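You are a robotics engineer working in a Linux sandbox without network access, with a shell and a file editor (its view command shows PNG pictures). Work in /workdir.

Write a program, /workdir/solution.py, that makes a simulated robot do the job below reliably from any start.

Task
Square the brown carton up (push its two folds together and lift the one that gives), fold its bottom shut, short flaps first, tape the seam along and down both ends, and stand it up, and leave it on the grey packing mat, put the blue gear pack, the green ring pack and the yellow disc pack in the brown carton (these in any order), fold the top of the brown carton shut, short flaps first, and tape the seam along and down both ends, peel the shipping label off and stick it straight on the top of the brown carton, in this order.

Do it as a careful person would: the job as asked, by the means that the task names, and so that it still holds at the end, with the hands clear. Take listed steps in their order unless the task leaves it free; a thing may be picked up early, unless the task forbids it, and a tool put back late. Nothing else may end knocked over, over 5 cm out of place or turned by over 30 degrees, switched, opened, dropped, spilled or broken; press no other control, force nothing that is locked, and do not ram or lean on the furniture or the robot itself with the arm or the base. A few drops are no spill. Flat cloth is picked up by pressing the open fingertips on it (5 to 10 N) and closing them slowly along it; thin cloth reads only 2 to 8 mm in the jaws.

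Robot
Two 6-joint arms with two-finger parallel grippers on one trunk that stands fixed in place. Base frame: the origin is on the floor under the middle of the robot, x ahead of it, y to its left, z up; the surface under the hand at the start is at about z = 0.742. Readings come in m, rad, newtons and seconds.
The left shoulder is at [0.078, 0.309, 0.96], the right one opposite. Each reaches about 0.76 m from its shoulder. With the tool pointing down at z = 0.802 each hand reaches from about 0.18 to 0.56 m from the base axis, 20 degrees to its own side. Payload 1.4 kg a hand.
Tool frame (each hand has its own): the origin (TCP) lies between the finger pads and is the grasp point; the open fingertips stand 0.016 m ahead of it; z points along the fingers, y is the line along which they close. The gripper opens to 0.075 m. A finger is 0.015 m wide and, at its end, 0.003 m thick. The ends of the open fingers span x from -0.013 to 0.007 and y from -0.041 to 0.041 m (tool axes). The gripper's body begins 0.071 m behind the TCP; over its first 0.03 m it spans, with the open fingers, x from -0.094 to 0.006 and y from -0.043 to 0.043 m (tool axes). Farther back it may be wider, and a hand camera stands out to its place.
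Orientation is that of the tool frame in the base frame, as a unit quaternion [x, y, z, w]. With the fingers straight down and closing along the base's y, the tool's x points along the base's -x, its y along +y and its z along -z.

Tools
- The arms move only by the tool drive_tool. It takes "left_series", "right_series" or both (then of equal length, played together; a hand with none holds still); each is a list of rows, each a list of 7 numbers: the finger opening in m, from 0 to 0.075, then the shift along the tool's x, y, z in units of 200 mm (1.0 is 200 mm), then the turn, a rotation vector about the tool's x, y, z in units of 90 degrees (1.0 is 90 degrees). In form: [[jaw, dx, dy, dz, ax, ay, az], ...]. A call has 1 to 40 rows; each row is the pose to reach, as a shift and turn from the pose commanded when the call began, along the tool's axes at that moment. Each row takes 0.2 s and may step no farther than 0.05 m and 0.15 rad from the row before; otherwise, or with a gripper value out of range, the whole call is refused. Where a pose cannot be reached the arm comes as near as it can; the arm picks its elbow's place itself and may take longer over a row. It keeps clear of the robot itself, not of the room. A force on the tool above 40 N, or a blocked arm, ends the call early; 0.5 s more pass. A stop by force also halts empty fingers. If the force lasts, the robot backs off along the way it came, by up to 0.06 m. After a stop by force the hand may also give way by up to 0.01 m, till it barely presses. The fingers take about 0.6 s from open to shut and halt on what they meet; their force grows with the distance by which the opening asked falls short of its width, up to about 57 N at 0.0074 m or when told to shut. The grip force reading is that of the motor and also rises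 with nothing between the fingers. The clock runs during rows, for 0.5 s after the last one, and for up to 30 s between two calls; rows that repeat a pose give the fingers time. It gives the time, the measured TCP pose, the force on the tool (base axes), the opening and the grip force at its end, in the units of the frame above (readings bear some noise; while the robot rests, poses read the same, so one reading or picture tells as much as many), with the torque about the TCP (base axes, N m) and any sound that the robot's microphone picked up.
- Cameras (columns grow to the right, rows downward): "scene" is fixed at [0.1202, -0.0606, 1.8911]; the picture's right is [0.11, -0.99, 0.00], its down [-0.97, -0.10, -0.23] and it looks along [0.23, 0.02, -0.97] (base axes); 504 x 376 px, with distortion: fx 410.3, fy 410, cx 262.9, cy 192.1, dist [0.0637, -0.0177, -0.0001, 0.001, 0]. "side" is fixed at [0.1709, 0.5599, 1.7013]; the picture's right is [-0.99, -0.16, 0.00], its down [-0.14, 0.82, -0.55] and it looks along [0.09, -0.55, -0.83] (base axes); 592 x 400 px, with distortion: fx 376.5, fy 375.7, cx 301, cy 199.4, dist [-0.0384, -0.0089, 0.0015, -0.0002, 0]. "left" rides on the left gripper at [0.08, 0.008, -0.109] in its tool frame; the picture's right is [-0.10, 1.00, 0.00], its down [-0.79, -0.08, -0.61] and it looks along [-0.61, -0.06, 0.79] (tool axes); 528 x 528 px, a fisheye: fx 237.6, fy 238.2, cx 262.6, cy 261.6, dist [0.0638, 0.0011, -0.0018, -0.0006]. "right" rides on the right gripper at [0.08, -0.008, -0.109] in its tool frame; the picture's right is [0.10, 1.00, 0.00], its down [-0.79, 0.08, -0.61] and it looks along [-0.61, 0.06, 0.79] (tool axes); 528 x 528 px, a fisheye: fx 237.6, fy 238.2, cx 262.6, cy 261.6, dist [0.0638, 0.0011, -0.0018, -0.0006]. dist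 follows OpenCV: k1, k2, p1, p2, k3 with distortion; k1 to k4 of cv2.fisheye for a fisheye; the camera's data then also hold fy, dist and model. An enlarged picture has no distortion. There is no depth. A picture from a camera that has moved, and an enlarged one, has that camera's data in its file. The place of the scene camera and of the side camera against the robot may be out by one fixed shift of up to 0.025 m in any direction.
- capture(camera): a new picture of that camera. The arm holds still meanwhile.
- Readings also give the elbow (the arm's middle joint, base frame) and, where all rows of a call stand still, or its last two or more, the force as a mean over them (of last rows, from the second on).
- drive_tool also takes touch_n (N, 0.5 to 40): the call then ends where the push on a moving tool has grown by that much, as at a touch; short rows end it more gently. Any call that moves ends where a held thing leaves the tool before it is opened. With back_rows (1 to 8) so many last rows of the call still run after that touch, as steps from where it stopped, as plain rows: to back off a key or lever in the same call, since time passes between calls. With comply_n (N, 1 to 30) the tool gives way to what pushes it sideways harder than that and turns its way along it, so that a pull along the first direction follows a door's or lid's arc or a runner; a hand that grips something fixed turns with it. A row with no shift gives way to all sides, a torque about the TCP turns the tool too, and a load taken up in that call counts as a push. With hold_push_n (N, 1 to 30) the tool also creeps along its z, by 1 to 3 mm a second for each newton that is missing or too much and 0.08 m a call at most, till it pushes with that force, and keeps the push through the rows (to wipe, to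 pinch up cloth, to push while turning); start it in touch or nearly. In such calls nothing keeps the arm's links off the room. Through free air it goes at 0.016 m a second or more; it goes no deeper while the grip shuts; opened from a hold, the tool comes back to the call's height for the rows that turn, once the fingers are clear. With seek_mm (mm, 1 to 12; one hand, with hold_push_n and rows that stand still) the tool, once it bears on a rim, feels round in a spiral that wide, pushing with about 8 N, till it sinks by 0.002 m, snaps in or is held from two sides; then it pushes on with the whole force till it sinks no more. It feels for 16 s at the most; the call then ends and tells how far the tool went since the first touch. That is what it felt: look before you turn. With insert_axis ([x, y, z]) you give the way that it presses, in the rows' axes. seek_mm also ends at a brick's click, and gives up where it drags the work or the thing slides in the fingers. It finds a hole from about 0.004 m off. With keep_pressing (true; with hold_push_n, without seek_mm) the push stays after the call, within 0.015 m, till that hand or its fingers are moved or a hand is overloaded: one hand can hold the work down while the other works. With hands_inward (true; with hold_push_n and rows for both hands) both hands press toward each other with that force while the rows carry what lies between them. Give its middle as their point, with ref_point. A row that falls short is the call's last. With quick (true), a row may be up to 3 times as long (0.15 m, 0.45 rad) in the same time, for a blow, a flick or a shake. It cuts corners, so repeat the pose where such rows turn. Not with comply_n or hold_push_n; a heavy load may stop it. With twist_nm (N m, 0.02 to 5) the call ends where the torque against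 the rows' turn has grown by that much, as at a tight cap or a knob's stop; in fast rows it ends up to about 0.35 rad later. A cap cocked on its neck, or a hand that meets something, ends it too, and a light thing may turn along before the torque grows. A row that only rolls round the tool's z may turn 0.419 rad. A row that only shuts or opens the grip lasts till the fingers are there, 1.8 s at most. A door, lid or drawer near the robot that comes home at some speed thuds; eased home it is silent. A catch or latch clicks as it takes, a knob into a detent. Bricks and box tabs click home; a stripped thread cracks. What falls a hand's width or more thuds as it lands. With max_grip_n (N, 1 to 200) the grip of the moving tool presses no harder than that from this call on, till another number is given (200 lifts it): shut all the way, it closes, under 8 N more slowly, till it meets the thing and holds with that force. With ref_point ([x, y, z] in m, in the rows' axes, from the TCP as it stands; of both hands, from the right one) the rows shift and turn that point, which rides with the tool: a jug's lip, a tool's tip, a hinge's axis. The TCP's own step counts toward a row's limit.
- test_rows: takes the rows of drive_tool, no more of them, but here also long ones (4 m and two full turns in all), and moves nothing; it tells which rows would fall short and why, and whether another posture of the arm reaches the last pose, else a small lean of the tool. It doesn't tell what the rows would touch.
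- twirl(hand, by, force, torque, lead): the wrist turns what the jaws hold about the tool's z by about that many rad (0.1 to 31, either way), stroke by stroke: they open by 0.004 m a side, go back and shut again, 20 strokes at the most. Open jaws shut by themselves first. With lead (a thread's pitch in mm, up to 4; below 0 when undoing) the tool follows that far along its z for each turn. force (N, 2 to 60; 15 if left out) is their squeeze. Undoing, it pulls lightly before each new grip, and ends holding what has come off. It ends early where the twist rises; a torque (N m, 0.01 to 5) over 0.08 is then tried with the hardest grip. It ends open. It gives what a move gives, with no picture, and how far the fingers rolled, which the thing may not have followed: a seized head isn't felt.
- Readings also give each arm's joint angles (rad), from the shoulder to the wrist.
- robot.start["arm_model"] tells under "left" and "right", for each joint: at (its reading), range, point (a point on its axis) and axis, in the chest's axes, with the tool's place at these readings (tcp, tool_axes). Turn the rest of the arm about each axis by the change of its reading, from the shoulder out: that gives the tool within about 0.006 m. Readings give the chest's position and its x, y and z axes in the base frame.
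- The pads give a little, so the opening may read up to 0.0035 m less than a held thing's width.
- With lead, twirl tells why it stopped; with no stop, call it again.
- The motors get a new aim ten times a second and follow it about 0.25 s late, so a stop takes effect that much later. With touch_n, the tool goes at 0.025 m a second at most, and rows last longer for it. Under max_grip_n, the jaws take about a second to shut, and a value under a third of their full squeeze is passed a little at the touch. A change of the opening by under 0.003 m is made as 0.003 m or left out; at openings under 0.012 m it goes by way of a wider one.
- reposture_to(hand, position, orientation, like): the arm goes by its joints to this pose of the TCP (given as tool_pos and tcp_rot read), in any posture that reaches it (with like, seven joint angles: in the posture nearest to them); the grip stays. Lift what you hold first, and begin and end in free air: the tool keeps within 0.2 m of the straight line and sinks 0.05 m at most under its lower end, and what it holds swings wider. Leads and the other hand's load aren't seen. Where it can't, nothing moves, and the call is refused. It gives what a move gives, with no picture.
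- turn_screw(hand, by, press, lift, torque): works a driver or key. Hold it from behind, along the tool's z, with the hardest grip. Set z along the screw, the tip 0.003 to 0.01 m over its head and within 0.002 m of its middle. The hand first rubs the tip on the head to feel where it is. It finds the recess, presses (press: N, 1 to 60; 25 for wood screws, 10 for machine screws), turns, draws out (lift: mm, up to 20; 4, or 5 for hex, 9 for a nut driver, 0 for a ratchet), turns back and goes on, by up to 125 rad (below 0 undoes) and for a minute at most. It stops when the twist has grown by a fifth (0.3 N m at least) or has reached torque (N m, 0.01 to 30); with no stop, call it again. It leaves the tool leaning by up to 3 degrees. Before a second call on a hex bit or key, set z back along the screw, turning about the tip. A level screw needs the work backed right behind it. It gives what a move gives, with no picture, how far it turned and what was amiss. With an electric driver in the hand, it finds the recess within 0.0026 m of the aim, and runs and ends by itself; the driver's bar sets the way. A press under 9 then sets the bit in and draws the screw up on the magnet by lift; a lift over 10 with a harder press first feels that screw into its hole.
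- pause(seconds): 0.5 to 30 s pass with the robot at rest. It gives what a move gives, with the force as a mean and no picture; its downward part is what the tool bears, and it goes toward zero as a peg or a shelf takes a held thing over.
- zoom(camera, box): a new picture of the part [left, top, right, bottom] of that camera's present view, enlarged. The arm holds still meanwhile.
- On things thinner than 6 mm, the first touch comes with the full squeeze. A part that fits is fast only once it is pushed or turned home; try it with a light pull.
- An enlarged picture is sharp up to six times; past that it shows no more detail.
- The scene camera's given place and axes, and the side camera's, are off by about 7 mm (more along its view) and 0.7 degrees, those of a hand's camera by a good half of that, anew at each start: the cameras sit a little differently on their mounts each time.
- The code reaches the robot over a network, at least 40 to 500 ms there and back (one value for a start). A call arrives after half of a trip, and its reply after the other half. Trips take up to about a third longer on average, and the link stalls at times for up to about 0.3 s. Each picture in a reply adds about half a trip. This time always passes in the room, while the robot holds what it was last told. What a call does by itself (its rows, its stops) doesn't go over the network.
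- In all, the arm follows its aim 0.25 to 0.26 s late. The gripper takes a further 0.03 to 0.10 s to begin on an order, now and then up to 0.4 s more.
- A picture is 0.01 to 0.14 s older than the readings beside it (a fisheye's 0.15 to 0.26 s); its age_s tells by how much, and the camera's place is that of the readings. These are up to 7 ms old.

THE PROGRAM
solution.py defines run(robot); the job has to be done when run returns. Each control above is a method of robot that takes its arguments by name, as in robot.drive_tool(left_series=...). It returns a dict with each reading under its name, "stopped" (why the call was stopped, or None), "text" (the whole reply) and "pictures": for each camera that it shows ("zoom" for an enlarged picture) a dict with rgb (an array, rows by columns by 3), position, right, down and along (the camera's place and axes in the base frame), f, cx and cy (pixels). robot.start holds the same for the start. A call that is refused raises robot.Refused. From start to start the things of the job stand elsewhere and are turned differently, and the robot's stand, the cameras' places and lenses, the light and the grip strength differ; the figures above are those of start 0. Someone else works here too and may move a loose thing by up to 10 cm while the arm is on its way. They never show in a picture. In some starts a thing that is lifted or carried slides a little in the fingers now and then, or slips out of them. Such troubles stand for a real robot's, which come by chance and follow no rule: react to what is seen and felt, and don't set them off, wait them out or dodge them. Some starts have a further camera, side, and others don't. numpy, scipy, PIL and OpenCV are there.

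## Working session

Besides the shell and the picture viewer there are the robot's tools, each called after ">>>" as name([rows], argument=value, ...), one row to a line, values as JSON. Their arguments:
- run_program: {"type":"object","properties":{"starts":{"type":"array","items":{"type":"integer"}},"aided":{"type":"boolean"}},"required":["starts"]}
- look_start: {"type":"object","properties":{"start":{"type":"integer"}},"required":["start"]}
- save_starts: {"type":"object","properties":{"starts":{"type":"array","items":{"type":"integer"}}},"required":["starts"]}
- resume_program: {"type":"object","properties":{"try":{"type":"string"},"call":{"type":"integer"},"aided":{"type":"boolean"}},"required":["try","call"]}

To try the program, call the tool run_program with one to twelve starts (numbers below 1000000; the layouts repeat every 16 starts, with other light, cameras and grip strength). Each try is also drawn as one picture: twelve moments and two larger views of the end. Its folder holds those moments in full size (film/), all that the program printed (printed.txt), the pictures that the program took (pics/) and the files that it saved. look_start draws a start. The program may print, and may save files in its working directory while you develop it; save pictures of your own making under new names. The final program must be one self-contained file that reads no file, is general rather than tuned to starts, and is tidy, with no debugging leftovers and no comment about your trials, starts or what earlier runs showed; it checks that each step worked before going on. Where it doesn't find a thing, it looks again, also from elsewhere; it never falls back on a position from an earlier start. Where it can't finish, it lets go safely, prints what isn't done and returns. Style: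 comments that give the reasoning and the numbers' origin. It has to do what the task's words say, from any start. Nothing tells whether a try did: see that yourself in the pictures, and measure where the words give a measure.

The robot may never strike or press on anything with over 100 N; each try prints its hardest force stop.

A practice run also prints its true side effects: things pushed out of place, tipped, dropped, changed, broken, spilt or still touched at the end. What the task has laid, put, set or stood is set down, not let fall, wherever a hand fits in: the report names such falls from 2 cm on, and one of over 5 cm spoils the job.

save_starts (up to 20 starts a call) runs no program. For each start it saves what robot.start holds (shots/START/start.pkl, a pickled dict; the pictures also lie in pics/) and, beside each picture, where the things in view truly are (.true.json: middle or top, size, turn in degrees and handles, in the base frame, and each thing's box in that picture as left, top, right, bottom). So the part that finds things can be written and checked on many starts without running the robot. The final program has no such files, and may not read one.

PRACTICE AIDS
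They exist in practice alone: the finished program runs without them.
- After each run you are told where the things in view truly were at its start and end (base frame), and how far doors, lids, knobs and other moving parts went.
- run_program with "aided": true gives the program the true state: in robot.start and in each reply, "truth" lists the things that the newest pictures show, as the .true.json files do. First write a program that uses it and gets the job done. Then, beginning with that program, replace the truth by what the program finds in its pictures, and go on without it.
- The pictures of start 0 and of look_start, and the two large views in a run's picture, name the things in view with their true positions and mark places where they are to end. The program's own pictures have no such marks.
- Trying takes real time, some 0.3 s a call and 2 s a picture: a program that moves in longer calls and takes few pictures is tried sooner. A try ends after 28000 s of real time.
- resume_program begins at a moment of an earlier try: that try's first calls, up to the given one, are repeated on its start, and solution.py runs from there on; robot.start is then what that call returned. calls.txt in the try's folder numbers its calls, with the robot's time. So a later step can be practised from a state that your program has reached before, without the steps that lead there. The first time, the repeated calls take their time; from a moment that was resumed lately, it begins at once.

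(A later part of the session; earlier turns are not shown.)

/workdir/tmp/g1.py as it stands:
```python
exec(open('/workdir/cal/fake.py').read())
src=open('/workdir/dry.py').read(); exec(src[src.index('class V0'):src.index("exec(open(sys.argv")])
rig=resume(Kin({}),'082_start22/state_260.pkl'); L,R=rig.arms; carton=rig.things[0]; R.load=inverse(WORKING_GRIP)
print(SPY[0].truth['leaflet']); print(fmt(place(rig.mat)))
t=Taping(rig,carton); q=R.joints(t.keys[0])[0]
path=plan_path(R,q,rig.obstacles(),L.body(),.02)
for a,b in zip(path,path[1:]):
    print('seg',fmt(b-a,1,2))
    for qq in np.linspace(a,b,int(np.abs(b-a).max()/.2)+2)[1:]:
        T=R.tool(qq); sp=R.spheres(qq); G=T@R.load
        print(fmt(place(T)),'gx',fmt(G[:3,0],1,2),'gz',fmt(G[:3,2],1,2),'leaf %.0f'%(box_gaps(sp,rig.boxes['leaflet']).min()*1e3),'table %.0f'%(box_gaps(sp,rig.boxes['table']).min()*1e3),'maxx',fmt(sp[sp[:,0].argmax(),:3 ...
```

```bash
cd /workdir && cat prog/p8_fill.py; cat exp/g1.py; cat tmp/k6.py; cat tmp/all.sh
```

```text
# ---------------------------------------------------------------------------------------------------------
# The packs. The hand fits into the carton only straight down, lengthwise and within 0.009 m of its middle, and
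# the short top flaps need both ends free. So the first long pack is pushed aside, the second one takes its
# place, and the small one goes on top of that.
# ---------------------------------------------------------------------------------------------------------
FLOOR = 0.009               # over the mat: two layers of flaps and the tape
PACK_OPENING, PACK_SQUEEZE = 0.066, 35
OVER_FLAPS = MAT_Z + 0.235  # a height of the TCP at which a held pack clears the open flaps


def pack_grip(pack, tilt=0, along=0):
    """In the pack's frame: the fingers close across its width and reach 0.014 m down its sides."""
    return holding(np.multiply.outer(along, X) + Z * (pack.halves[0, 2] - 0.014), attitude(0, tilt))


def alike(pack, share):
    """One of the poses in which the pack would lie just as it does, for a share from 0 to 1."""
    count = 2 if pack.halves[0, 0] > 1.2 * pack.halves[0, 1] else 4
    return pack.pose @ pose(0 * Z, turn(Z, np.floor(share * count) * 360 / count))


def way_down(tools, lean):
    """From over the open flaps down to poses of the right hand. So high up, its wrist may have to lean outward."""
    outward = unit((place(tools) - ARM_BASE["right"]) * (1, 1, 0))
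    tops = np.concatenate([(OVER_FLAPS - place(tools)[..., 2:]) * Z, np.cross(outward, Z) * np.radians(lean)[..., None]], -1)
    return np.stack([nudged(tools, tops * np.repeat(shares, 3)) for shares in ((1, 1), (0.65, 0.25), (0.3, 0), (0, 0))], -3)


def inside(carton, pack):
    """Where the pack lies in the carton (along, across, up), or None if it isn't in there."""
    at = carry(inverse(carton.foot), place(pack.pose))
    return at if (np.abs(at) < (LENGTH / 2, WIDTH / 2, 2 * SHORT_CREASE)).all() else None


def take_pack(rig, arm, pack, like, grip):
    pack.pose = like
    pick_up(rig, arm, pack, like @ grip, PACK_OPENING, 2 * pack.halves[0, 1], PACK_SQUEEZE)


def upright_grips(rig, pack, poses):
    """How well the right hand could take the pack from straight above at each of these poses."""
    grips = poses @ pack_grip(pack)
    return np.minimum(*(rig.freedom(rig.right, T, PACK_OPENING, but=[pack.name], beside=FAR_AWAY)
                        for T in (grips, hovering(grips))))


def free_spots(rig, pack):
    """Poses on the table, the freest first; if possible, only those at which the right hand takes the pack upright."""
    near = max(0.25, rig.mat[0, 3] - 0.18)      # the table ends 0.23 m before the mat's middle
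    spots = flat_pose(*np.mgrid[near:near + 0.17:0.02, -0.08:0.24:0.02, 0:360:22.5].reshape(3, -1), pack.rest_z)
    gap = np.min([box_gaps(carry_spheres(spots, pack.spheres), box).min(1) for box in rig.obstacles([pack.name, "table"])], 0)
    spots = spots[np.argsort(-gap)][:max((gap > 0.025).sum(), 1)]
    ready = spots[upright_grips(rig, pack, spots) > 0.6]
    return ready if len(ready) else spots


def bring_pack(rig, pack, spots):
    """A leaning hand reaches farther. It brings the pack to one of the spots."""
    def make(share, tilt, along, rank, way_round):
        likes, grips = alike(pack, share), pack_grip(pack, tilt, along * (pack.halves[0, 0] - 0.016))
        goals = spots[(rank * len(spots)).astype(int)] @ flat_pose(0, 0, 180 * (way_round > 0), 0)
        way = np.stack([likes @ grips, goals @ grips], 1)
        return np.concatenate([way, hovering(way)], 1), likes, goals, grips

    arm, (_, like, goal, grip) = first_of(lambda arm: (arm, rig.plan(
        arm, f"bring the {pack.name}", make, [(0, 1), (-35, 10, 60), (-1, 0, 1), (0, 0, 0.999), (-1, 1)],
        dict.fromkeys(range(4), {}), gap=PACK_OPENING, but=[pack.name], beside=FAR_AWAY)), rig.arms)
    rig.park(rig.other(arm))
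    take_pack(rig, arm, pack, like, grip)
    rig.travel(arm, hovering(goal, 0.04) @ inverse(arm.load))
    set_down(rig, arm, goal, PACK_OPENING)


def lower_pack(rig, carton, across, floor):
    """Takes the held pack down through the middle of the opening, then over to `across`, and sets it down."""
    arm, pack = rig.right, rig.right.held
    opening = 2 * pack.halves[0, 1] + 0.007
    packs = [thing.name for thing in rig.things if thing.name.endswith("pack")]

    def make(way_round, along, middle, lean):
        # A pack that has sunk or tipped in the fingers touches down with its lowest corner.
        below = carry(arm.load, pack.halves[0] * list(itertools.product((-1, 1), repeat=3)))[:, 2].max()
        puts = pose(np.c_[along, middle, 0 * along + floor + below], attitude(180 * (way_round > 0), 0))
        return way_down(carton.foot @ hovering(puts, 0.012), lean), carton.foot @ shifted(puts, np.outer(across - middle, Y))

    def plan():
        return rig.plan(arm, f"put the {pack.name} in", make, [(-1, 1), (-0.012, 0, 0.012), (-0.01, 0, 0.01), (0, 0, 30)],
                        dict.fromkeys(range(4), {}), gap=opening, but=["carton", *packs], touched=carton.boxes(),
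                        beside=FAR_AWAY)

    rig.travel(arm, plan()[0][0])
    see_held(rig, arm)
    confirm(rig, arm, carton)
    way, put = plan()
    arm.point = TIP
    rig.travel(arm, way[0])
    rig.settle(arm, way[1], 0.002, step=0.015)
    rig.move({arm: [way[2], hovering(put, 0.04)]}, step=0.012)
    watch(rig, arm)  #dev
    set_down(rig, arm, put @ arm.load, opening)
    rig.move({arm: way[1::-1]}, step=0.02)


def look_inside(rig, carton, packs):
    """Looks from straight above, past the open flaps, and corrects the poses of the carton and of the packs."""
    arm = rig.right

    def make(azimuth, tilt, roll, height):
        tools = holding(carry(carton.foot, np.outer(height, Z)), attitude(azimuth, tilt, roll), camera_place(arm.name))
        return [only(in_sight(arm, tools, carton.corners()[:32]) > 0.95, tools[:, None])]

    tools, = rig.plan(arm, "look into the carton", make, [(-180, 180), (0, 15, 45), (-180, 180), (0.3, 0.34, 0.4)], {0: {}})
    rig.travel(arm, tools[0])
    view, before = take_view(rig, arm), carton.pose
    carton.fit([view], np.r_[on_table(0.01, 4), np.full(9, 2)], reaches=(14, 10, 7, 5, 3))
    report(rig, carton, [view], (before, 0))  #dev
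    for pack in packs:
        pack.pose = carton.pose @ inverse(before) @ pack.pose
        old = pack.pose  #dev
        pack.fit([view], np.r_[0.015, 0.015, 0.002, np.radians([2, 2, 10])], (400, 150, 150))
        report(rig, pack, [view], (old, 0))  #dev


def push_aside(rig, carton, pack, side):
    """The shut fingertips go down beside the pack and push it to a long wall."""
    arm, (along, across, up) = rig.right, inside(carton, pack)
    behind, last = side * across - pack.halves[0, 1], WIDTH / 2 - 2 * pack.halves[0, 1]
    # 0.012 m above their end, where they meet the pack's edge, the fingers are 0.009 m thick on either side.
    track = np.array([(np.clip(along, -0.006, 0.006), side * b, up + pack.halves[0, 2] + z) for b, z in (
        (behind - 0.016, 0.01), (behind - 0.016, -0.012), (behind - 0.009, -0.012), (last - 0.009, -0.012), (last - 0.018, 0.01))])

    def make(way_round, first, second, lean):
        leans = side * (np.outer(first, (1, 1, 1, 0, 0)) + np.outer(second, (0, 0, 0, 1, 1)))
        way = carton.foot @ holding(track, turn(X, leans) @ attitude(180 * (way_round > 0), 0)[:, None])
        return [np.concatenate([way_down(way[:, 0], lean), way[:, 1:-1], way_down(way[:, -1], lean)[:, ::-1]], 1)]

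    way, = rig.plan(arm, f"push the {pack.name} aside", make, [(-1, 1), (-20, -5, 5), (-5, 0, 15), (0, 0, 30)],
                    dict.fromkeys((0, 1, 2, 4, 6, 9, 10), {}), gap=0, but=["carton", pack.name],
                    touched=carton.boxes(), beside=FAR_AWAY)
    arm.point = TIP
    rig.travel(arm, way[0], 0)
    rig.move({arm: way[1:3]}, step=0.02)
    rig.settle(arm, way[3], 0.002, step=0.015)
    rig.move({arm: way[4:6]}, step=0.005)
    rig.move({arm: way[6]}, {arm: 0.5 * 9.81 * pack.mass * side * carton.pose[:3, 1]}, step=0.004, rest=3)
    watch(rig, arm)  #dev
    rig.move({arm: way[7:]}, {arm: np.zeros((4, 3))}, step=0.02, least=2)
    pack.pose = shifted(pack.pose, side * (last - behind) * carton.pose[:3, 1])


# ---------------------------------------------------------------------------------------------------------
# The label. The leaflet shows it square to the seam, between the seam and a long edge.
# ---------------------------------------------------------------------------------------------------------
class Labelling:
    """The plan to pinch the label where it sticks out of the feeder, peel it off and lay it on the carton. It clings
    to the lower finger, so the other hand's fingertip holds it down while that finger draws back."""

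    def __init__(self, rig, arm, feeder, carton):
        self.rig, self.arm, self.helper, self.feeder, self.carton = rig, arm, rig.other(arm), feeder, carton
        label = feeder.pose @ pose(LABEL_PLACE)

        def make(along, azimuth, tilt, side, across, way_round):
            pinches, roll = np.outer(along, X) - 0.012 * Y, 90 * np.sign(side)
            peel = label @ holding(pinches, attitude(90 + azimuth, tilt, roll))
            spots = carton.pose @ flat_pose(0, np.sign(across) * 0.036, np.sign(way_round) * 90, LONG_CREASE + THICK / 2)
            # The label curls a little toward the fingers, so these land 0.005 m nearer to its middle.
            lay = spots @ holding(pinches + vec(0, 0.005, 0.003), attitude(90 + azimuth, 55, roll))
            return np.stack([peel @ pose(-0.04 * Z), peel, shifted(peel, 0.03 * Z - 0.01 * label[:3, 1]),
                             shifted(peel, 0.08 * Z - 0.03 * label[:3, 1]), hovering(lay, 0.04), lay], 1), spots

        self.way, self.spot = rig.plan(
            arm, "peel the label", make, [(-0.02, 0, 0.02), (-75, 0, 75), (45, 60, 80), (-1, 1), (-1, 1), (-1, 1)],
            {0: {}, 1: {"touched": feeder.boxes()[:1], "but": ["feeder"]}, 3: {}, 4: {},
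             5: {"gap": 0, "touched": carton.boxes(), "but": ["carton"], "tip": 0.05}}, gap=0.02, beside=FAR_AWAY)

    def peel(self):
        rig, arm = self.rig, self.arm
        arm.point = TIP
        rig.park(self.helper)
        rig.travel(arm, self.way[0], 0.02)
        way = confirm(rig, arm, self.feeder) @ self.way[:4]
        rig.settle(arm, way[1], step=0.01)
        rig.set_jaw(arm, 0, max_grip_n=200)
        note('   label gap', arm.gap)  #dev
        rig.move({arm: way[2]}, step=0.005)
        rig.move({arm: way[3]}, step=0.01)

    def plan_presses(self, spots, beside):
        def make(azimuth, tilt, roll):
            R = attitude(azimuth, tilt, roll)
            way = holding(carry(self.spot, spots), R[:, None], leading(R, -Z)[:, None])
            return np.concatenate([hovering(way[:, :1], 0.02), way], 1), leading(R, -Z)

        return self.rig.plan(self.helper, "press the label", make, [(-180, 180), (0, 25, 45), (-180, 180)],
                             dict.fromkeys((0, 1, len(spots)), {}), gap=0, but=["carton"], touched=self.carton.boxes(),
                             beside=beside)

    def stick(self):
        rig, arm, helper = self.rig, self.arm, self.helper
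        rig.travel(arm, self.way[4])
        moved = confirm(rig, arm, self.carton)
        lay, self.spot = moved @ self.way[5], moved @ self.spot
        spheres, ahead = arm.spheres(arm.joints(lay)[0], 0.012), unit(lay[:3, 2] * (1, 1, 0))
        press, helper.point = self.plan_presses([carry(inverse(self.spot), carry(lay, TIP) + 0.021 * ahead) * (1, 1, 0)],
                                                spheres[norm(spheres[:, :3] - place(lay)) > 0.03])
        rig.settle(arm, hovering(lay, 0.012), step=0.01)
        rig.move({arm: hovering(lay, 0.004)}, step=0.003, rest=1)
        rig.move({arm: lay}, {arm: -2 * Z}, step=0.003, rest=2)
        rig.travel(helper, press[0], 0)
        rig.move({helper: press[1]}, step=0.005)
        rig.move({helper: press[1]}, {helper: -8 * Z}, least=3, rest=1)
        watch(rig, arm, helper)  #dev
        rig.move({arm: hovering(lay, 0.002)}, {arm: 0 * Z}, rest=1)
        rig.set_jaw(arm, 0.012)
        rig.shift(arm, 0.003 * Z - 0.036 * ahead, step=0.003, rest=1)
        rig.shift(arm, 0.03 * Z - 0.03 * ahead, step=0.01)
        rig.move({helper: press[0]}, {helper: 0 * Z}, least=2)
        rig.park(arm)

    def smooth(self):
        """Dabs the label down, from its middle to its corners."""
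        rig, helper = self.rig, self.helper
        spots = [(x, y, 0) for x in (0, -0.026, 0.026) for y in (-0.013, 0.013)]
        presses, helper.point = self.plan_presses(spots, self.arm.body())
        rig.travel(helper, presses[0], 0)
        for T in presses[1:]:
            rig.move({helper: [hovering(T, 0.012), T, T, T, hovering(T, 0.012)]},
                     {helper: np.outer((0, 0, -8, -8, 0), Z)}, step=0.008, least=2)

def spied(name, cam='scene'):
    """logs every move made inside the function of that name"""
    owner, key = (globals(), name) if '.' not in name else (None, name.split('.')[1])
    f = globals()[name] if owner else getattr(globals()[name.split('.')[0]], key)
    def g(*a, **k):
        global LEVEL
        old, lv = Rig.move, LEVEL; print('  >', name); spy_moves(None, cam); LEVEL = 3
        try: return f(*a, **k)
        finally: Rig.move = old; LEVEL = lv
    if owner: owner[key] = g
    else: setattr(globals()[name.split('.')[0]], key, g)
def run(robot):
    global LEVEL; LEVEL=1; TRACE[:]=[0]; to_file()
    spied('carry_by_ends')
    for n in ('lower_pack','push_aside','Labelling.peel','Labelling.stick'): spied(n,None)
    try: Job(Spy(robot)).work()
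    except Exception:
        import traceback; print('END', traceback.format_exc()[-600:])
    print('END real %.0f cpu %.0f'%(_time.time()-SPY[0].t0,_time.process_time()))
# whole job from a given step on the fake: k6.py LEVEL first last layouts
exec(open('/workdir/cal/fake.py').read()); LEVEL=int(sys.argv[1]); first,last=int(sys.argv[2]),int(sys.argv[3])
def mark(job,name): 
    if LEVEL>=0: o.append('%d:'%job.count+fmt([f for f,n in FREE],1,2)); FREE.clear()
_ach=Job.achieve
def achieve(self,what,step,rounds):
    for _ in range(rounds):
        try:
            if step(): return True
        except Mishap as e: o.append(str(e)); return False
Job.achieve=achieve
_print=print
def print(*a,**k):
    if not str(a[0]).startswith(('Not done','The job')): _print(*a,**k)
for l in (map(int,sys.argv[4:]) if sys.argv[4:] else range(16)):
    t0=time.time(); FREE.clear(); o=[]; rig=fake_rig(l); job=Job(rig.robot); job.rig=rig; job.carton,job.gun,job.feeder,b,g,y=rig.things; job.packs=[g,b,y]; job.gun_home=job.gun.pose; c=job.carton
    def put(g): c.lay(*place(g)[:2],heading(g[:3,0]),True)
    job.count=1; job.achieve('room',job.make_room,6); mark(job,'')
    if first>4: c.form[0]=87; put(job.goal('bottom up'))
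    if first>8: c.form[1:5]=41,102,41,102
    if first>9: c.form[1:5]=90,102,90,102
    if first>11: c.form[5:]=c.form[1:5]; c.form[1:5]=0; put(job.goal('upright'))
    if first>14:
        for p,at in zip(job.packs,((0,.048,.027),(0,-.008,.027),(0,-.008,.056))): p.pose=c.foot@pose(at)
    if first>18: c.form[1:5]=41,90,41,90
    if first>19: c.form[1:5]=90
    job.count=first; STOP[0]=last+1; job.work()
    print(l,fmt(place(c.pose)),*o,'%.0fs'%(time.time()-t0),flush=True)
#!/bin/bash
cd /workdir; (timeout 570 python3 tmp/k6.py $1 $2 $3 0 1 2 3 4 5 6 7 > tmp/o1 2>&1 &  timeout 570 python3 tmp/k6.py $1 $2 $3 8 9 10 11 12 13 14 15 > tmp/o2 2>&1; wait); cat tmp/o1 tmp/o2 | cut -c1-260
```

```bash
cd /workdir && cat tmp/sub.py && sed -n 1,374p prog/p3_vision.py
```

```text
def sub(p,*pairs):
    p='/workdir/prog/'+[f for f in __import__('os').listdir('/workdir/prog') if f.startswith(p)][0]; s=open(p).read()
    for a,b in zip(pairs[::2],pairs[1::2]):
        assert a in s,(p,a)
        s=s.replace(a,b)
    open(p,'w').write(s)
def between(p,a,b,new):
    p='/workdir/prog/'+[f for f in __import__('os').listdir('/workdir/prog') if f.startswith(p)][0]; s=open(p).read()
    i=s.index(a); j=s.index(b,i+1) if b else len(s)
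    open(p,'w').write(s[:i]+new+s[j:])
# ---------------------------------------------------------------------------------------------------------
# Pictures, and fitting shapes to them
# ---------------------------------------------------------------------------------------------------------
# Colours are told by the logarithms of red / green and green / blue, less those of the white table. These
# keep their values through shadow, exposure and colour cast. The third range is the logarithm of the brightness
# against the picture's light parts. All were measured in hand pictures.
COLOURS = {"card": ((0.11, 0.34), (0.17, 0.56), (-2.4, 9)),
           "blue": ((-0.9, -0.17), (-0.9, -0.15), (-2.4, 9)),
           "green": ((-1.0, -0.2), (0.05, 0.7), (-2.4, 9)),
           "yellow": ((-0.12, 0.3), (0.62, 2.0), (-2.4, 9)),
           "orange": ((0.32, 0.75), (0.55, 1.4), (-2.4, 9)),
           "red": ((0.55, 1.8), (-0.15, 0.5), (-2.4, 9)),
           "dark": ((-0.2, 0.1), (-0.25, 0.15), (-9, -0.72)),
           "white": ((-0.15, 0.15), (-0.2, 0.2), (-0.5, 9))}
MAT_TINT = vec(-0.04, -0.05)


class View:
    """A picture of a hand's fisheye camera, and where that camera truly stood."""

    def __init__(self, picture, frame):
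        self.lens, self.frame = picture, frame
        self.rgb = cv2.GaussianBlur(picture["rgb"].astype(np.float32), (0, 0), 0.6)
        self.log = np.log(cv2.GaussianBlur(self.rgb, (0, 0), 0.7) + 2)
        self.white, self.masks = np.zeros(2), {}
        rows, columns = np.indices(self.rgb.shape[:2])
        self.shown = (np.hypot(columns - picture["cx"], rows - picture["cy"]) < 1.16 * picture["f"]).astype(np.uint8)
        self.light = np.percentile(self.log[self.shown > 0, 1], 92)

    def project(self, points):
        p = (points - place(self.frame)) @ axes(self.frame)
        off_axis = norm(p[..., :2]) + 1e-12
        angle = np.minimum(np.arctan2(off_axis, p[..., 2]), 1.7)
        radius = angle * np.polyval([*self.lens["dist"][::-1], 1], angle ** 2)
        focal = vec(self.lens["f"], self.lens["fy"])
        return p[..., :2] * (radius / off_axis)[..., None] * focal + (self.lens["cx"], self.lens["cy"])

    @staticmethod
    def sample(image, pixels):
        """The image's values at any array of pixels; zero outside."""
        flat = pixels.reshape(-1, 2).astype(np.float32)
        grid = np.resize(flat, (len(flat) // 1024 + 1, 1024, 2))
        values = cv2.remap(image, grid, None, cv2.INTER_LINEAR)
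        return values.reshape(-1, *image.shape[2:])[:len(flat)].reshape(pixels.shape[:-1] + image.shape[2:])

    def sees(self, points):
        return self.sample(self.shown, self.project(points)) > 0

    def hide(self, spheres):
        """Blanks an arm: its spheres, and the hulls of both fingers and of the gripper's body."""
        distance = norm(spheres[:, :3] - place(self.frame))
        pixels = self.project(spheres[:, :3]).astype(np.int32)
        for first, last in ((0, 28), (28, 56), (56, 71)):
            hull = cv2.convexHull(pixels[first:last])
            if self.lens["f"] * 1.6 > np.ptp(hull, axis=0).max() or distance[first:last].max() < 0.25:
                cv2.fillConvexPoly(self.shown, hull, 0)
        for pixel, radius, away in zip(pixels, spheres[:, 3] + 0.004, distance):
            if away > 0.09:     # nearer ones are the camera and its stalk
                cv2.circle(self.shown, pixel.tolist(), int(self.lens["f"] * radius / away) + 2, 0, -1)

    def hide_box(self, frame, half):
        """Blanks a box, patch by patch of its top and its +x side, since straight lines are bent in the picture."""
        rim = np.array([(x, 0, 1) for x in np.linspace(-1, 1, 8)] + [(1, 0, -1)])
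        pixels = self.project(carry(frame, half * (rim + np.linspace(-Y, Y, 20)[:, None])))
        for i, j in np.ndindex(19, 8):
            patch = pixels[i:i + 2, j:j + 2].reshape(4, 2)
            if norm(patch - (self.lens["cx"], self.lens["cy"])).min() < 1.3 * self.lens["f"]:
                cv2.fillConvexPoly(self.shown, cv2.convexHull(patch.astype(np.int32)), 0)

    def tint(self, log):
        return -np.diff(log, axis=-1) - self.white

    def coloured(self, log, colour, pale=False):
        """Which pixels have the colour. With `pale`, a strong colour may be washed out by its gloss."""
        low, high = np.transpose(COLOURS[colour])
        if pale and colour not in ("card", "dark", "white"):
            low[:2], high[:2] = np.minimum(low, 0.4 * low)[:2], np.maximum(high, 0.4 * high)[:2]
        values = np.concatenate([self.tint(log), log.max(-1, keepdims=True) - self.light], -1)
        # An overexposed channel is in truth brighter than it reads, so a ratio may be larger, too.
        glare = np.concatenate([log[..., :2] > math.log(246), log[..., :1] > 9], -1) * np.maximum(low, 0) * 0.6
        return ((values > low - glare) & (values < high)).all(-1)

    def shows(self, points, colour):
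        """+1 where a point's pixel has the colour, -1 where it hasn't, 0 where the picture can't tell."""
        if colour not in self.masks:
            mask = self.coloured(self.log, colour).astype(np.uint8) * self.shown
            if colour in ("blue", "green", "yellow"):       # the packs' white labels count as part of them
                mask = cv2.morphologyEx(mask, cv2.MORPH_CLOSE, np.ones((3, 3)))
                for contour in cv2.findContours(mask, cv2.RETR_EXTERNAL, cv2.CHAIN_APPROX_SIMPLE)[0]:
                    cv2.fillConvexPoly(mask, cv2.convexHull(contour), 1)
            self.masks[colour] = (2 * mask.astype(np.float32) - 1) * self.shown
        return self.sample(self.masks[colour], self.project(points))

    def edges(self, points, along, outward, reach, accept):
        """Searches across the image of each edge point, `reach` pixels either way, for the nearest strong step
        whose colours inside and outside pass `accept`. Gives pixels, normals, and which were found."""
        pixels = self.project(points)
        tangent = unit(self.project(points + 0.001 * along) - pixels)
        normal = tangent[:, ::-1] * (-1, 1)
        normal *= np.sign(((self.project(points + 0.001 * outward) - pixels) * normal).sum(1))[:, None]
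        offsets = np.arange(-reach - 3, reach + 3.1, 0.5)
        line = pixels[:, None] + offsets[:, None] * normal[:, None]
        rgb = sum(self.sample(self.rgb, line + k * tangent[:, None]) for k in (-1.5, 0, 1.5)) / 3
        log, shown = np.log(rgb + 2), self.sample(self.shown, line) > 0
        size = norm(rgb[:, 4:] - rgb[:, :-4])[:, 3:-3]
        before, here, after = size[:, :-2], size[:, 1:-1], size[:, 2:]
        contrast = here / (norm(rgb[:, 6:-6]) + 20)
        good = (here > before) & (here >= after) & (contrast > 0.04) & shown[:, :-12] & shown[:, 12:]
        good &= accept(log[:, 1:-11], log[:, 11:-1])
        score = good * np.minimum(contrast, 0.15) * np.exp(-(offsets[6:-6] / reach) ** 2)
        pick = np.arange(len(points)), score.argmax(1)
        peak = (before[pick] - after[pick]) / (before[pick] - 2 * here[pick] + after[pick] - 1e-6)
        found = offsets[6:-6][pick[1]] + 0.25 * np.clip(peak, -1, 1)
        return pixels + found[:, None] * normal, normal, good[pick]


def search(score, mean, cov, counts, rng):
    """Cross-entropy search: draws guesses, keeps the best tenth and draws again round those."""
    best, spread = np.array([mean], float), cov
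    for count in counts:
        guesses = best[rng.integers(0, len(best), count)] + rng.multivariate_normal(0 * mean, spread, count)
        guesses = np.vstack([best, guesses])
        doubt = ((guesses - mean) @ np.linalg.inv(cov) * (guesses - mean)).sum(1)
        best = guesses[np.argsort(0.002 * doubt - score(guesses))[:max(count // 25, 4)]]
        spread = 0.25 * spread + 0.3 * np.cov(best.T).reshape(cov.shape) * (len(best) > len(mean))
    return best[0]


def match(view, outline, frames, reach):
    """The edges found near an outline (part, place in it, pixel, normal), and the parts of all that were sought."""
    part, local, along, outward, accept = outline(view, frames)
    points = np.einsum("nij,nj->ni", axes(frames)[part], local) + place(frames)[part]
    along, outward = (np.einsum("nij,nj->ni", axes(frames)[part], d) for d in (along, outward))
    pixels, normal, found = view.edges(points, along, outward, reach, accept)
    return (part[found], local[found], pixels[found], normal[found]), part[view.sees(points)]


def refine(views, frames, outline, x, mean, cov, reaches):
    """Fits the parameters x of a shape to edges, with shrinking reach (pixels). frames(x) gives the poses of its
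    parts; outline(view, frames) its edge points in that view: part, place, direction and outward normal in the
    part's frame, and the test of their colours. Gives x, its covariance, and the share of points that fit."""
    prior = np.linalg.inv(cov)
    for reach in reaches:
        matches, expected = zip(*(match(view, outline, frames(x), reach) for view in views))

        def misses(guess):
            T = frames(guess)
            return np.concatenate([
                ((view.project(np.einsum("nij,nj->ni", axes(T)[part], local) + place(T)[part]) - pixels)
                 * normal).sum(1) for view, (part, local, pixels, normal) in zip(views, matches)])

        J, miss, scale = slope(misses, x), misses(x), max(0.25 * reach, 0.6)
        step = np.zeros(len(x))
        for _ in range(5):
            # Neighbouring points err alike, so each counts as if it were some times less sure.
            weight = 1 / (1 + ((miss + J @ step) / scale) ** 2) ** 2 / (1.5 * scale) ** 2
            information = J.T @ (J * weight[:, None]) + prior
            step = -np.linalg.solve(information, J.T @ (weight * miss) + prior @ (x - mean))
        x = x + step
    return x, np.linalg.inv(information), (np.abs(misses(x)) < 1.2).sum() / max(sum(map(len, expected)), 30)


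def polygon(corners, spacing, closed=True):
    """Points along a line of corners, with its direction there."""
    corners = np.array(corners, float)
    points, along = [], []
    for a, b in zip(corners, np.roll(corners, -1, 0)[:len(corners) - (not closed)]):
        count = max(int(norm(b - a) / spacing), 2)
        points += list(np.linspace(a, b, count + 2)[1:-1])
        along += [unit(b - a)] * count
    return np.array(points), np.array(along)


# ---------------------------------------------------------------------------------------------------------
# Calibration by the mat's outline and by the fingers' own outline
# ---------------------------------------------------------------------------------------------------------
MAT_Z, TABLE_Z = 0.742, 0.740
MAT_HALF = vec(0.16, 0.215, 0.001)      # measured in pictures
MAT_POINTS, MAT_ALONG = polygon([MAT_HALF * (i, j, 0) for i, j in ((1, 1), (-1, 1), (-1, -1), (1, -1))], 0.008)
MAT_OUTWARD = np.cross(MAT_ALONG, Z)
# What the arm's model leaves unexplained in one picture (m, rad).
PICTURE_SD = np.r_[np.full(3, 0.0007), np.radians([0.15] * 3)]


def mat_to_table(inside, outside):
    """The table is about e^0.65 times as bright as the mat, alike in all three colours."""
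    step = outside - inside
    return (step.min(-1) > 0.3) & (step.max(-1) < 1.0) & (np.ptp(step, axis=-1) < 0.22)


def mat_likeness(view, mats, width):
    """For a stack of mat poses: the share of the outline that has mat just inside and table just outside."""
    inside, outside = (view.project(carry(mats, MAT_POINTS[::3] + MAT_OUTWARD[::3] * w)) for w in (-width, width))
    shown = view.sample(view.shown, inside) * view.sample(view.shown, outside)
    return (mat_to_table(view.sample(view.log, inside), view.sample(view.log, outside)) * shown).mean(-1)


def fit_mat(view, mat, cov):
    """The twist by which the camera stood off view.frame, given its covariance; and how well the mat fits."""
    def seen_as(twist):
        return view.frame @ inverse(nudged(view.frame, twist)) @ mat

    def outline(*_):
        return np.zeros(len(MAT_POINTS), int), MAT_POINTS, MAT_ALONG, MAT_OUTWARD, mat_to_table

    none = np.zeros(6)
    doubt = np.percentile(norm(slope(lambda t: view.project(carry(seen_as(t), MAT_POINTS)), none)
                               @ np.linalg.cholesky(cov)).max(1), 75)
    guess = none
    if doubt > 2.5:     # pixels
        guess = search(lambda t: sum(mat_likeness(view, seen_as(t), w) for w in (0.005, 0.012, 0.025)),
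                       none, cov, (3000, 800, 800, 800, 800), np.random.default_rng(0))
    return refine([view], lambda t: seen_as(t)[None], outline, guess, none, cov, (7, 5, 3, 2))


def learn(arm, J, cov, change, cov_after):
    """Passes what was learnt about a quantity (slope J by the arm's errors) on to these errors."""
    gain = arm.error_cov @ J.T @ np.linalg.inv(cov)
    arm.set_error(arm.error + gain @ change)
    arm.error_cov = arm.error_cov - gain @ (cov - cov_after) @ gain.T


def given_frame(picture):
    return pose(picture["position"], np.transpose([picture["right"], picture["down"], picture["along"]]))


def camera_model(arm, picture):
    """The camera's true pose as a function of the arm's errors."""
    mount, angles = inverse(arm.reading) @ given_frame(picture), arm.link_angles()
    return lambda error: arm.pose_at(angles, error) @ nudged(mount, error[12:])


def take_view(rig, arm):
    """A picture of this hand. Where the mat shows, it corrects the camera's pose and the arm's model."""
    picture = rig.read(rig.robot.capture(camera=arm.name))["pictures"][arm.name]
    camera = camera_model(arm, picture)
    view = View(picture, camera(arm.error))
    view.fit = 0
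    for each in rig.arms:
        view.hide(each.spheres(each.joints(each.pose)[0], each.gap)[:ARM_SPHERES])
    view.hide_box(*rig.boxes["crossbar"])
    if rig.mat is not None:
        J = slope(lambda error: twist_between(view.frame, camera(error)), arm.error)
        loaded = norm(arm.push) + arm.weight
        cov = J @ arm.error_cov @ J.T + np.diag((PICTURE_SD * (1 + loaded / 2)) ** 2)
        twist, cov_after, view.fit = fit_mat(view, rig.mat, cov)
        if view.fit > 0.25 and twist @ np.linalg.solve(cov, twist) < 50:
            learn(arm, J, cov, twist, cov_after)
            view.frame = nudged(view.frame, twist)
            inside, outside = (view.sample(view.log, view.project(carry(rig.mat, MAT_POINTS + MAT_OUTWARD * w)))
                               for w in (-0.005, 0.005))
            good = mat_to_table(inside, outside)
            if good.sum() > 25:
                arm.tints.append(np.median(view.tint(inside[good]), 0) - MAT_TINT)
    view.mount = inverse(arm.pose) @ camera(arm.error)
    if arm.tints:
        view.white = np.median(arm.tints, 0)
    return view


def calibrate_mount(arm, views, given_mount):
    """Ties the fingertips to the camera. The brightest value of each pixel over several pictures shows the dark
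    open fingers on a light ground; their outline (tool frame) was measured in such pictures."""
    corners = [(-0.0391, 0.0378, -0.03), (-0.0078, 0.0378, 0.016), (0.0052, 0.0378, 0.016),
               (0.0052, 0.0406, 0.016), (0.0077, 0.0438, -0.0141), (0.0077, 0.0505, -0.03)]
    points, along = polygon(corners, 0.0025, closed=False)
    outward = np.where(points[:, 1:2] < 0.0379, -Y, np.where(points[:, 2:] > 0.0159, Z, Y))
    points, along, outward = (np.vstack([a, a * (1, -1, 1)]) for a in (points, along, outward))
    view = View(dict(views[0].lens, rgb=np.max([v.lens["rgb"] for v in views], 0)), given_mount)

    def seen_as(twist):
        return given_mount @ inverse(nudged(given_mount, twist))

    def likeness(twists):
        inside, outside = (view.sample(view.log, view.project(carry(seen_as(twists), points + outward * w)))
                           for w in (-0.0012, 0.0012))
        return np.clip((outside - inside).min(-1), 0, 0.8).mean(-1)

    def outline(*_):
        return np.zeros(len(points), int), points, along, outward, lambda i, o: (o - i).min(-1) > 0.35

    mean, cov = arm.error[12:], arm.error_cov[12:, 12:]
    guess = search(likeness, mean, 2 * cov, (2000, 500, 500, 500), np.random.default_rng(0))
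    twist, cov_after, fit = refine([view], lambda t: seen_as(t)[None], outline, guess, mean, cov, (5, 3, 3))
    if fit > 0.6:
        learn(arm, np.eye(18)[12:], cov, twist - mean, cov_after)


def in_sight(arm, tools, points):
    """For a stack of tool poses: the share of the points that the hand's camera shows beside its fingers."""
    p = (carry(inverse(tools), points) - camera_place(arm.name)) @ turn(Y, -37.7)
    angle = np.arctan2(norm(p[..., :2]), p[..., 2])
    down, aside = np.moveaxis(unit(p[..., :2]) * angle[..., None] * (-1, 1), -1, 0)
    return ((angle < 1.08) & (down < np.maximum(-0.1, np.abs(aside) - 0.42))).mean(-1)


def viewpoints(rig, arm, points, distance, elevation=(35, 90), count=3000):
    """Tool poses, free and within reach, from which the camera shows most of the points; and that share."""
    rng = rig.rng
    R = attitude(rng.uniform(-180, 180, count), 90 - rng.uniform(*elevation, count), rng.uniform(-180, 180, count))
    eye = points.mean(0) - R @ (turn(Y, -10) @ Z) * rng.uniform(*distance, (count, 1))
    tools = holding(eye, R, camera_place(arm.name))
    tools = tools[arm.joints(tools)[1] > 0.2][:300]
    tools = tools[gaps(arm.spheres(arm.joints(tools)[0]), rig.obstacles(), rig.other(arm).body()).min(-1) > 0.03]
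    return tools, in_sight(arm, tools, points)


def find_mat(rig):
    """First sight of the mat, from high over the middle of the right arm's reach."""
    arm = rig.right
    for y, azimuth in ((-0.25, 0), (-0.2, 30), (-0.35, -15)):
        rig.travel(arm, pose((0.33, y, 1.03), attitude(azimuth, 20)))
        view = take_view(rig, arm)

        def mats(x):    # the mat's x and y, and a turn of the camera
            moved = nudged(view.frame, np.concatenate([0 * x[..., 2:], x[..., 2:]], -1))
            return view.frame @ inverse(moved) @ flat_pose(x[..., 0], x[..., 1], 0, MAT_Z)

        x = search(lambda x: sum(mat_likeness(view, mats(x), w) for w in (0.005, 0.012, 0.025)),
                   vec(0.48, y, 0, 0, 0), np.diag(vec(0.12, 0.14, 0.035, 0.035, 0.06) ** 2),
                   (20000, 3000, 1500, 1500, 1500, 1500), rig.rng)
        rig.mat = flat_pose(x[0], x[1], 0, MAT_Z)
        if take_view(rig, arm).fit > 0.45:
            return
        rig.mat, arm.error_cov = None, np.diag(ERROR_SD ** 2)
        arm.set_error(ERROR_MEAN)
    raise Mishap("the grey mat is not to be seen")


def calibrate(rig, arm):
    """Looks at the mat from where the arm's model is least sure, till five pictures have shown it well.
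    Gives these, and the hand's mean place in them: true, and as read."""
    outline, views, places = carry(rig.mat, MAT_POINTS[::4]), [], []
    for _ in range(10):
        tools, share = viewpoints(rig, arm, outline, (0.28, 0.62), (25, 90))
        tools = tools[share >= min(0.8, 0.9 * share.max())][:25]
        angles = arm.joints(tools)[0] - arm.error[:6]
        J = slope(lambda error: twist_between(tools, arm.pose_at(angles, error)), arm.error)
        doubt = np.linalg.slogdet(J @ arm.error_cov @ J.transpose(0, 2, 1) + np.diag(PICTURE_SD ** 2))[1]
        rig.travel(arm, tools[np.argmax(doubt - norm(angles - arm.q) if views else -norm(angles - arm.q))], OPEN)
        view = take_view(rig, arm)
        if view.fit > 0.4:
            views.append(view)
            places.append((place(arm.pose), place(arm.reading)))
        if len(views) == 5:
            calibrate_mount(arm, views, inverse(arm.reading) @ given_frame(view.lens))
            return views, np.mean(places, 0)
    raise Mishap(f"the {arm.name} camera doesn't show the mat well enough")


def get_bearings(rig):
    """Finds the mat and calibrates both arms by it. Gives the pictures that were taken on the way."""
    # Till the things are found, all the table counts as covered a hand high.
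    rig.boxes["unseen"] = pose((0.7, 0, MAT_Z)), vec(0.6, 1.2, 0.09)
    rig.park(rig.left)
    find_mat(rig)
    # A leaflet on a stand leans back behind the mat; the arms keep out of that whole space.
    leaflet, half = pose((0.39, -0.09, 0.07), turn(Y, 36)), vec(0.11, 0.3, 0.2)
    rig.boxes["leaflet"] = rig.mat @ leaflet, half
    views, (true, read) = calibrate(rig, rig.right)
    # The first sight of the mat was some centimetres off, and the arm's base has taken that up. Readings of
    # the hand's place err by only a few millimetres, so they tell how to move everything back.
    back = pose(read * (1, 1, 0), spin(Z, -rig.right.error[11])) @ pose(-true * (1, 1, 0))
    rig.mat = back @ rig.mat
    rig.boxes["leaflet"] = rig.mat @ leaflet, half
    origin, error = pose(ARM_BASE["right"]), rig.right.error.copy()
    error[6:12] = twist_between(origin, back @ rig.right.base() @ origin)
    rig.right.set_error(error)
    for view in views:
        view.frame = back @ view.frame
    rig.park(rig.right)
    return views + calibrate(rig, rig.left)[0]
```

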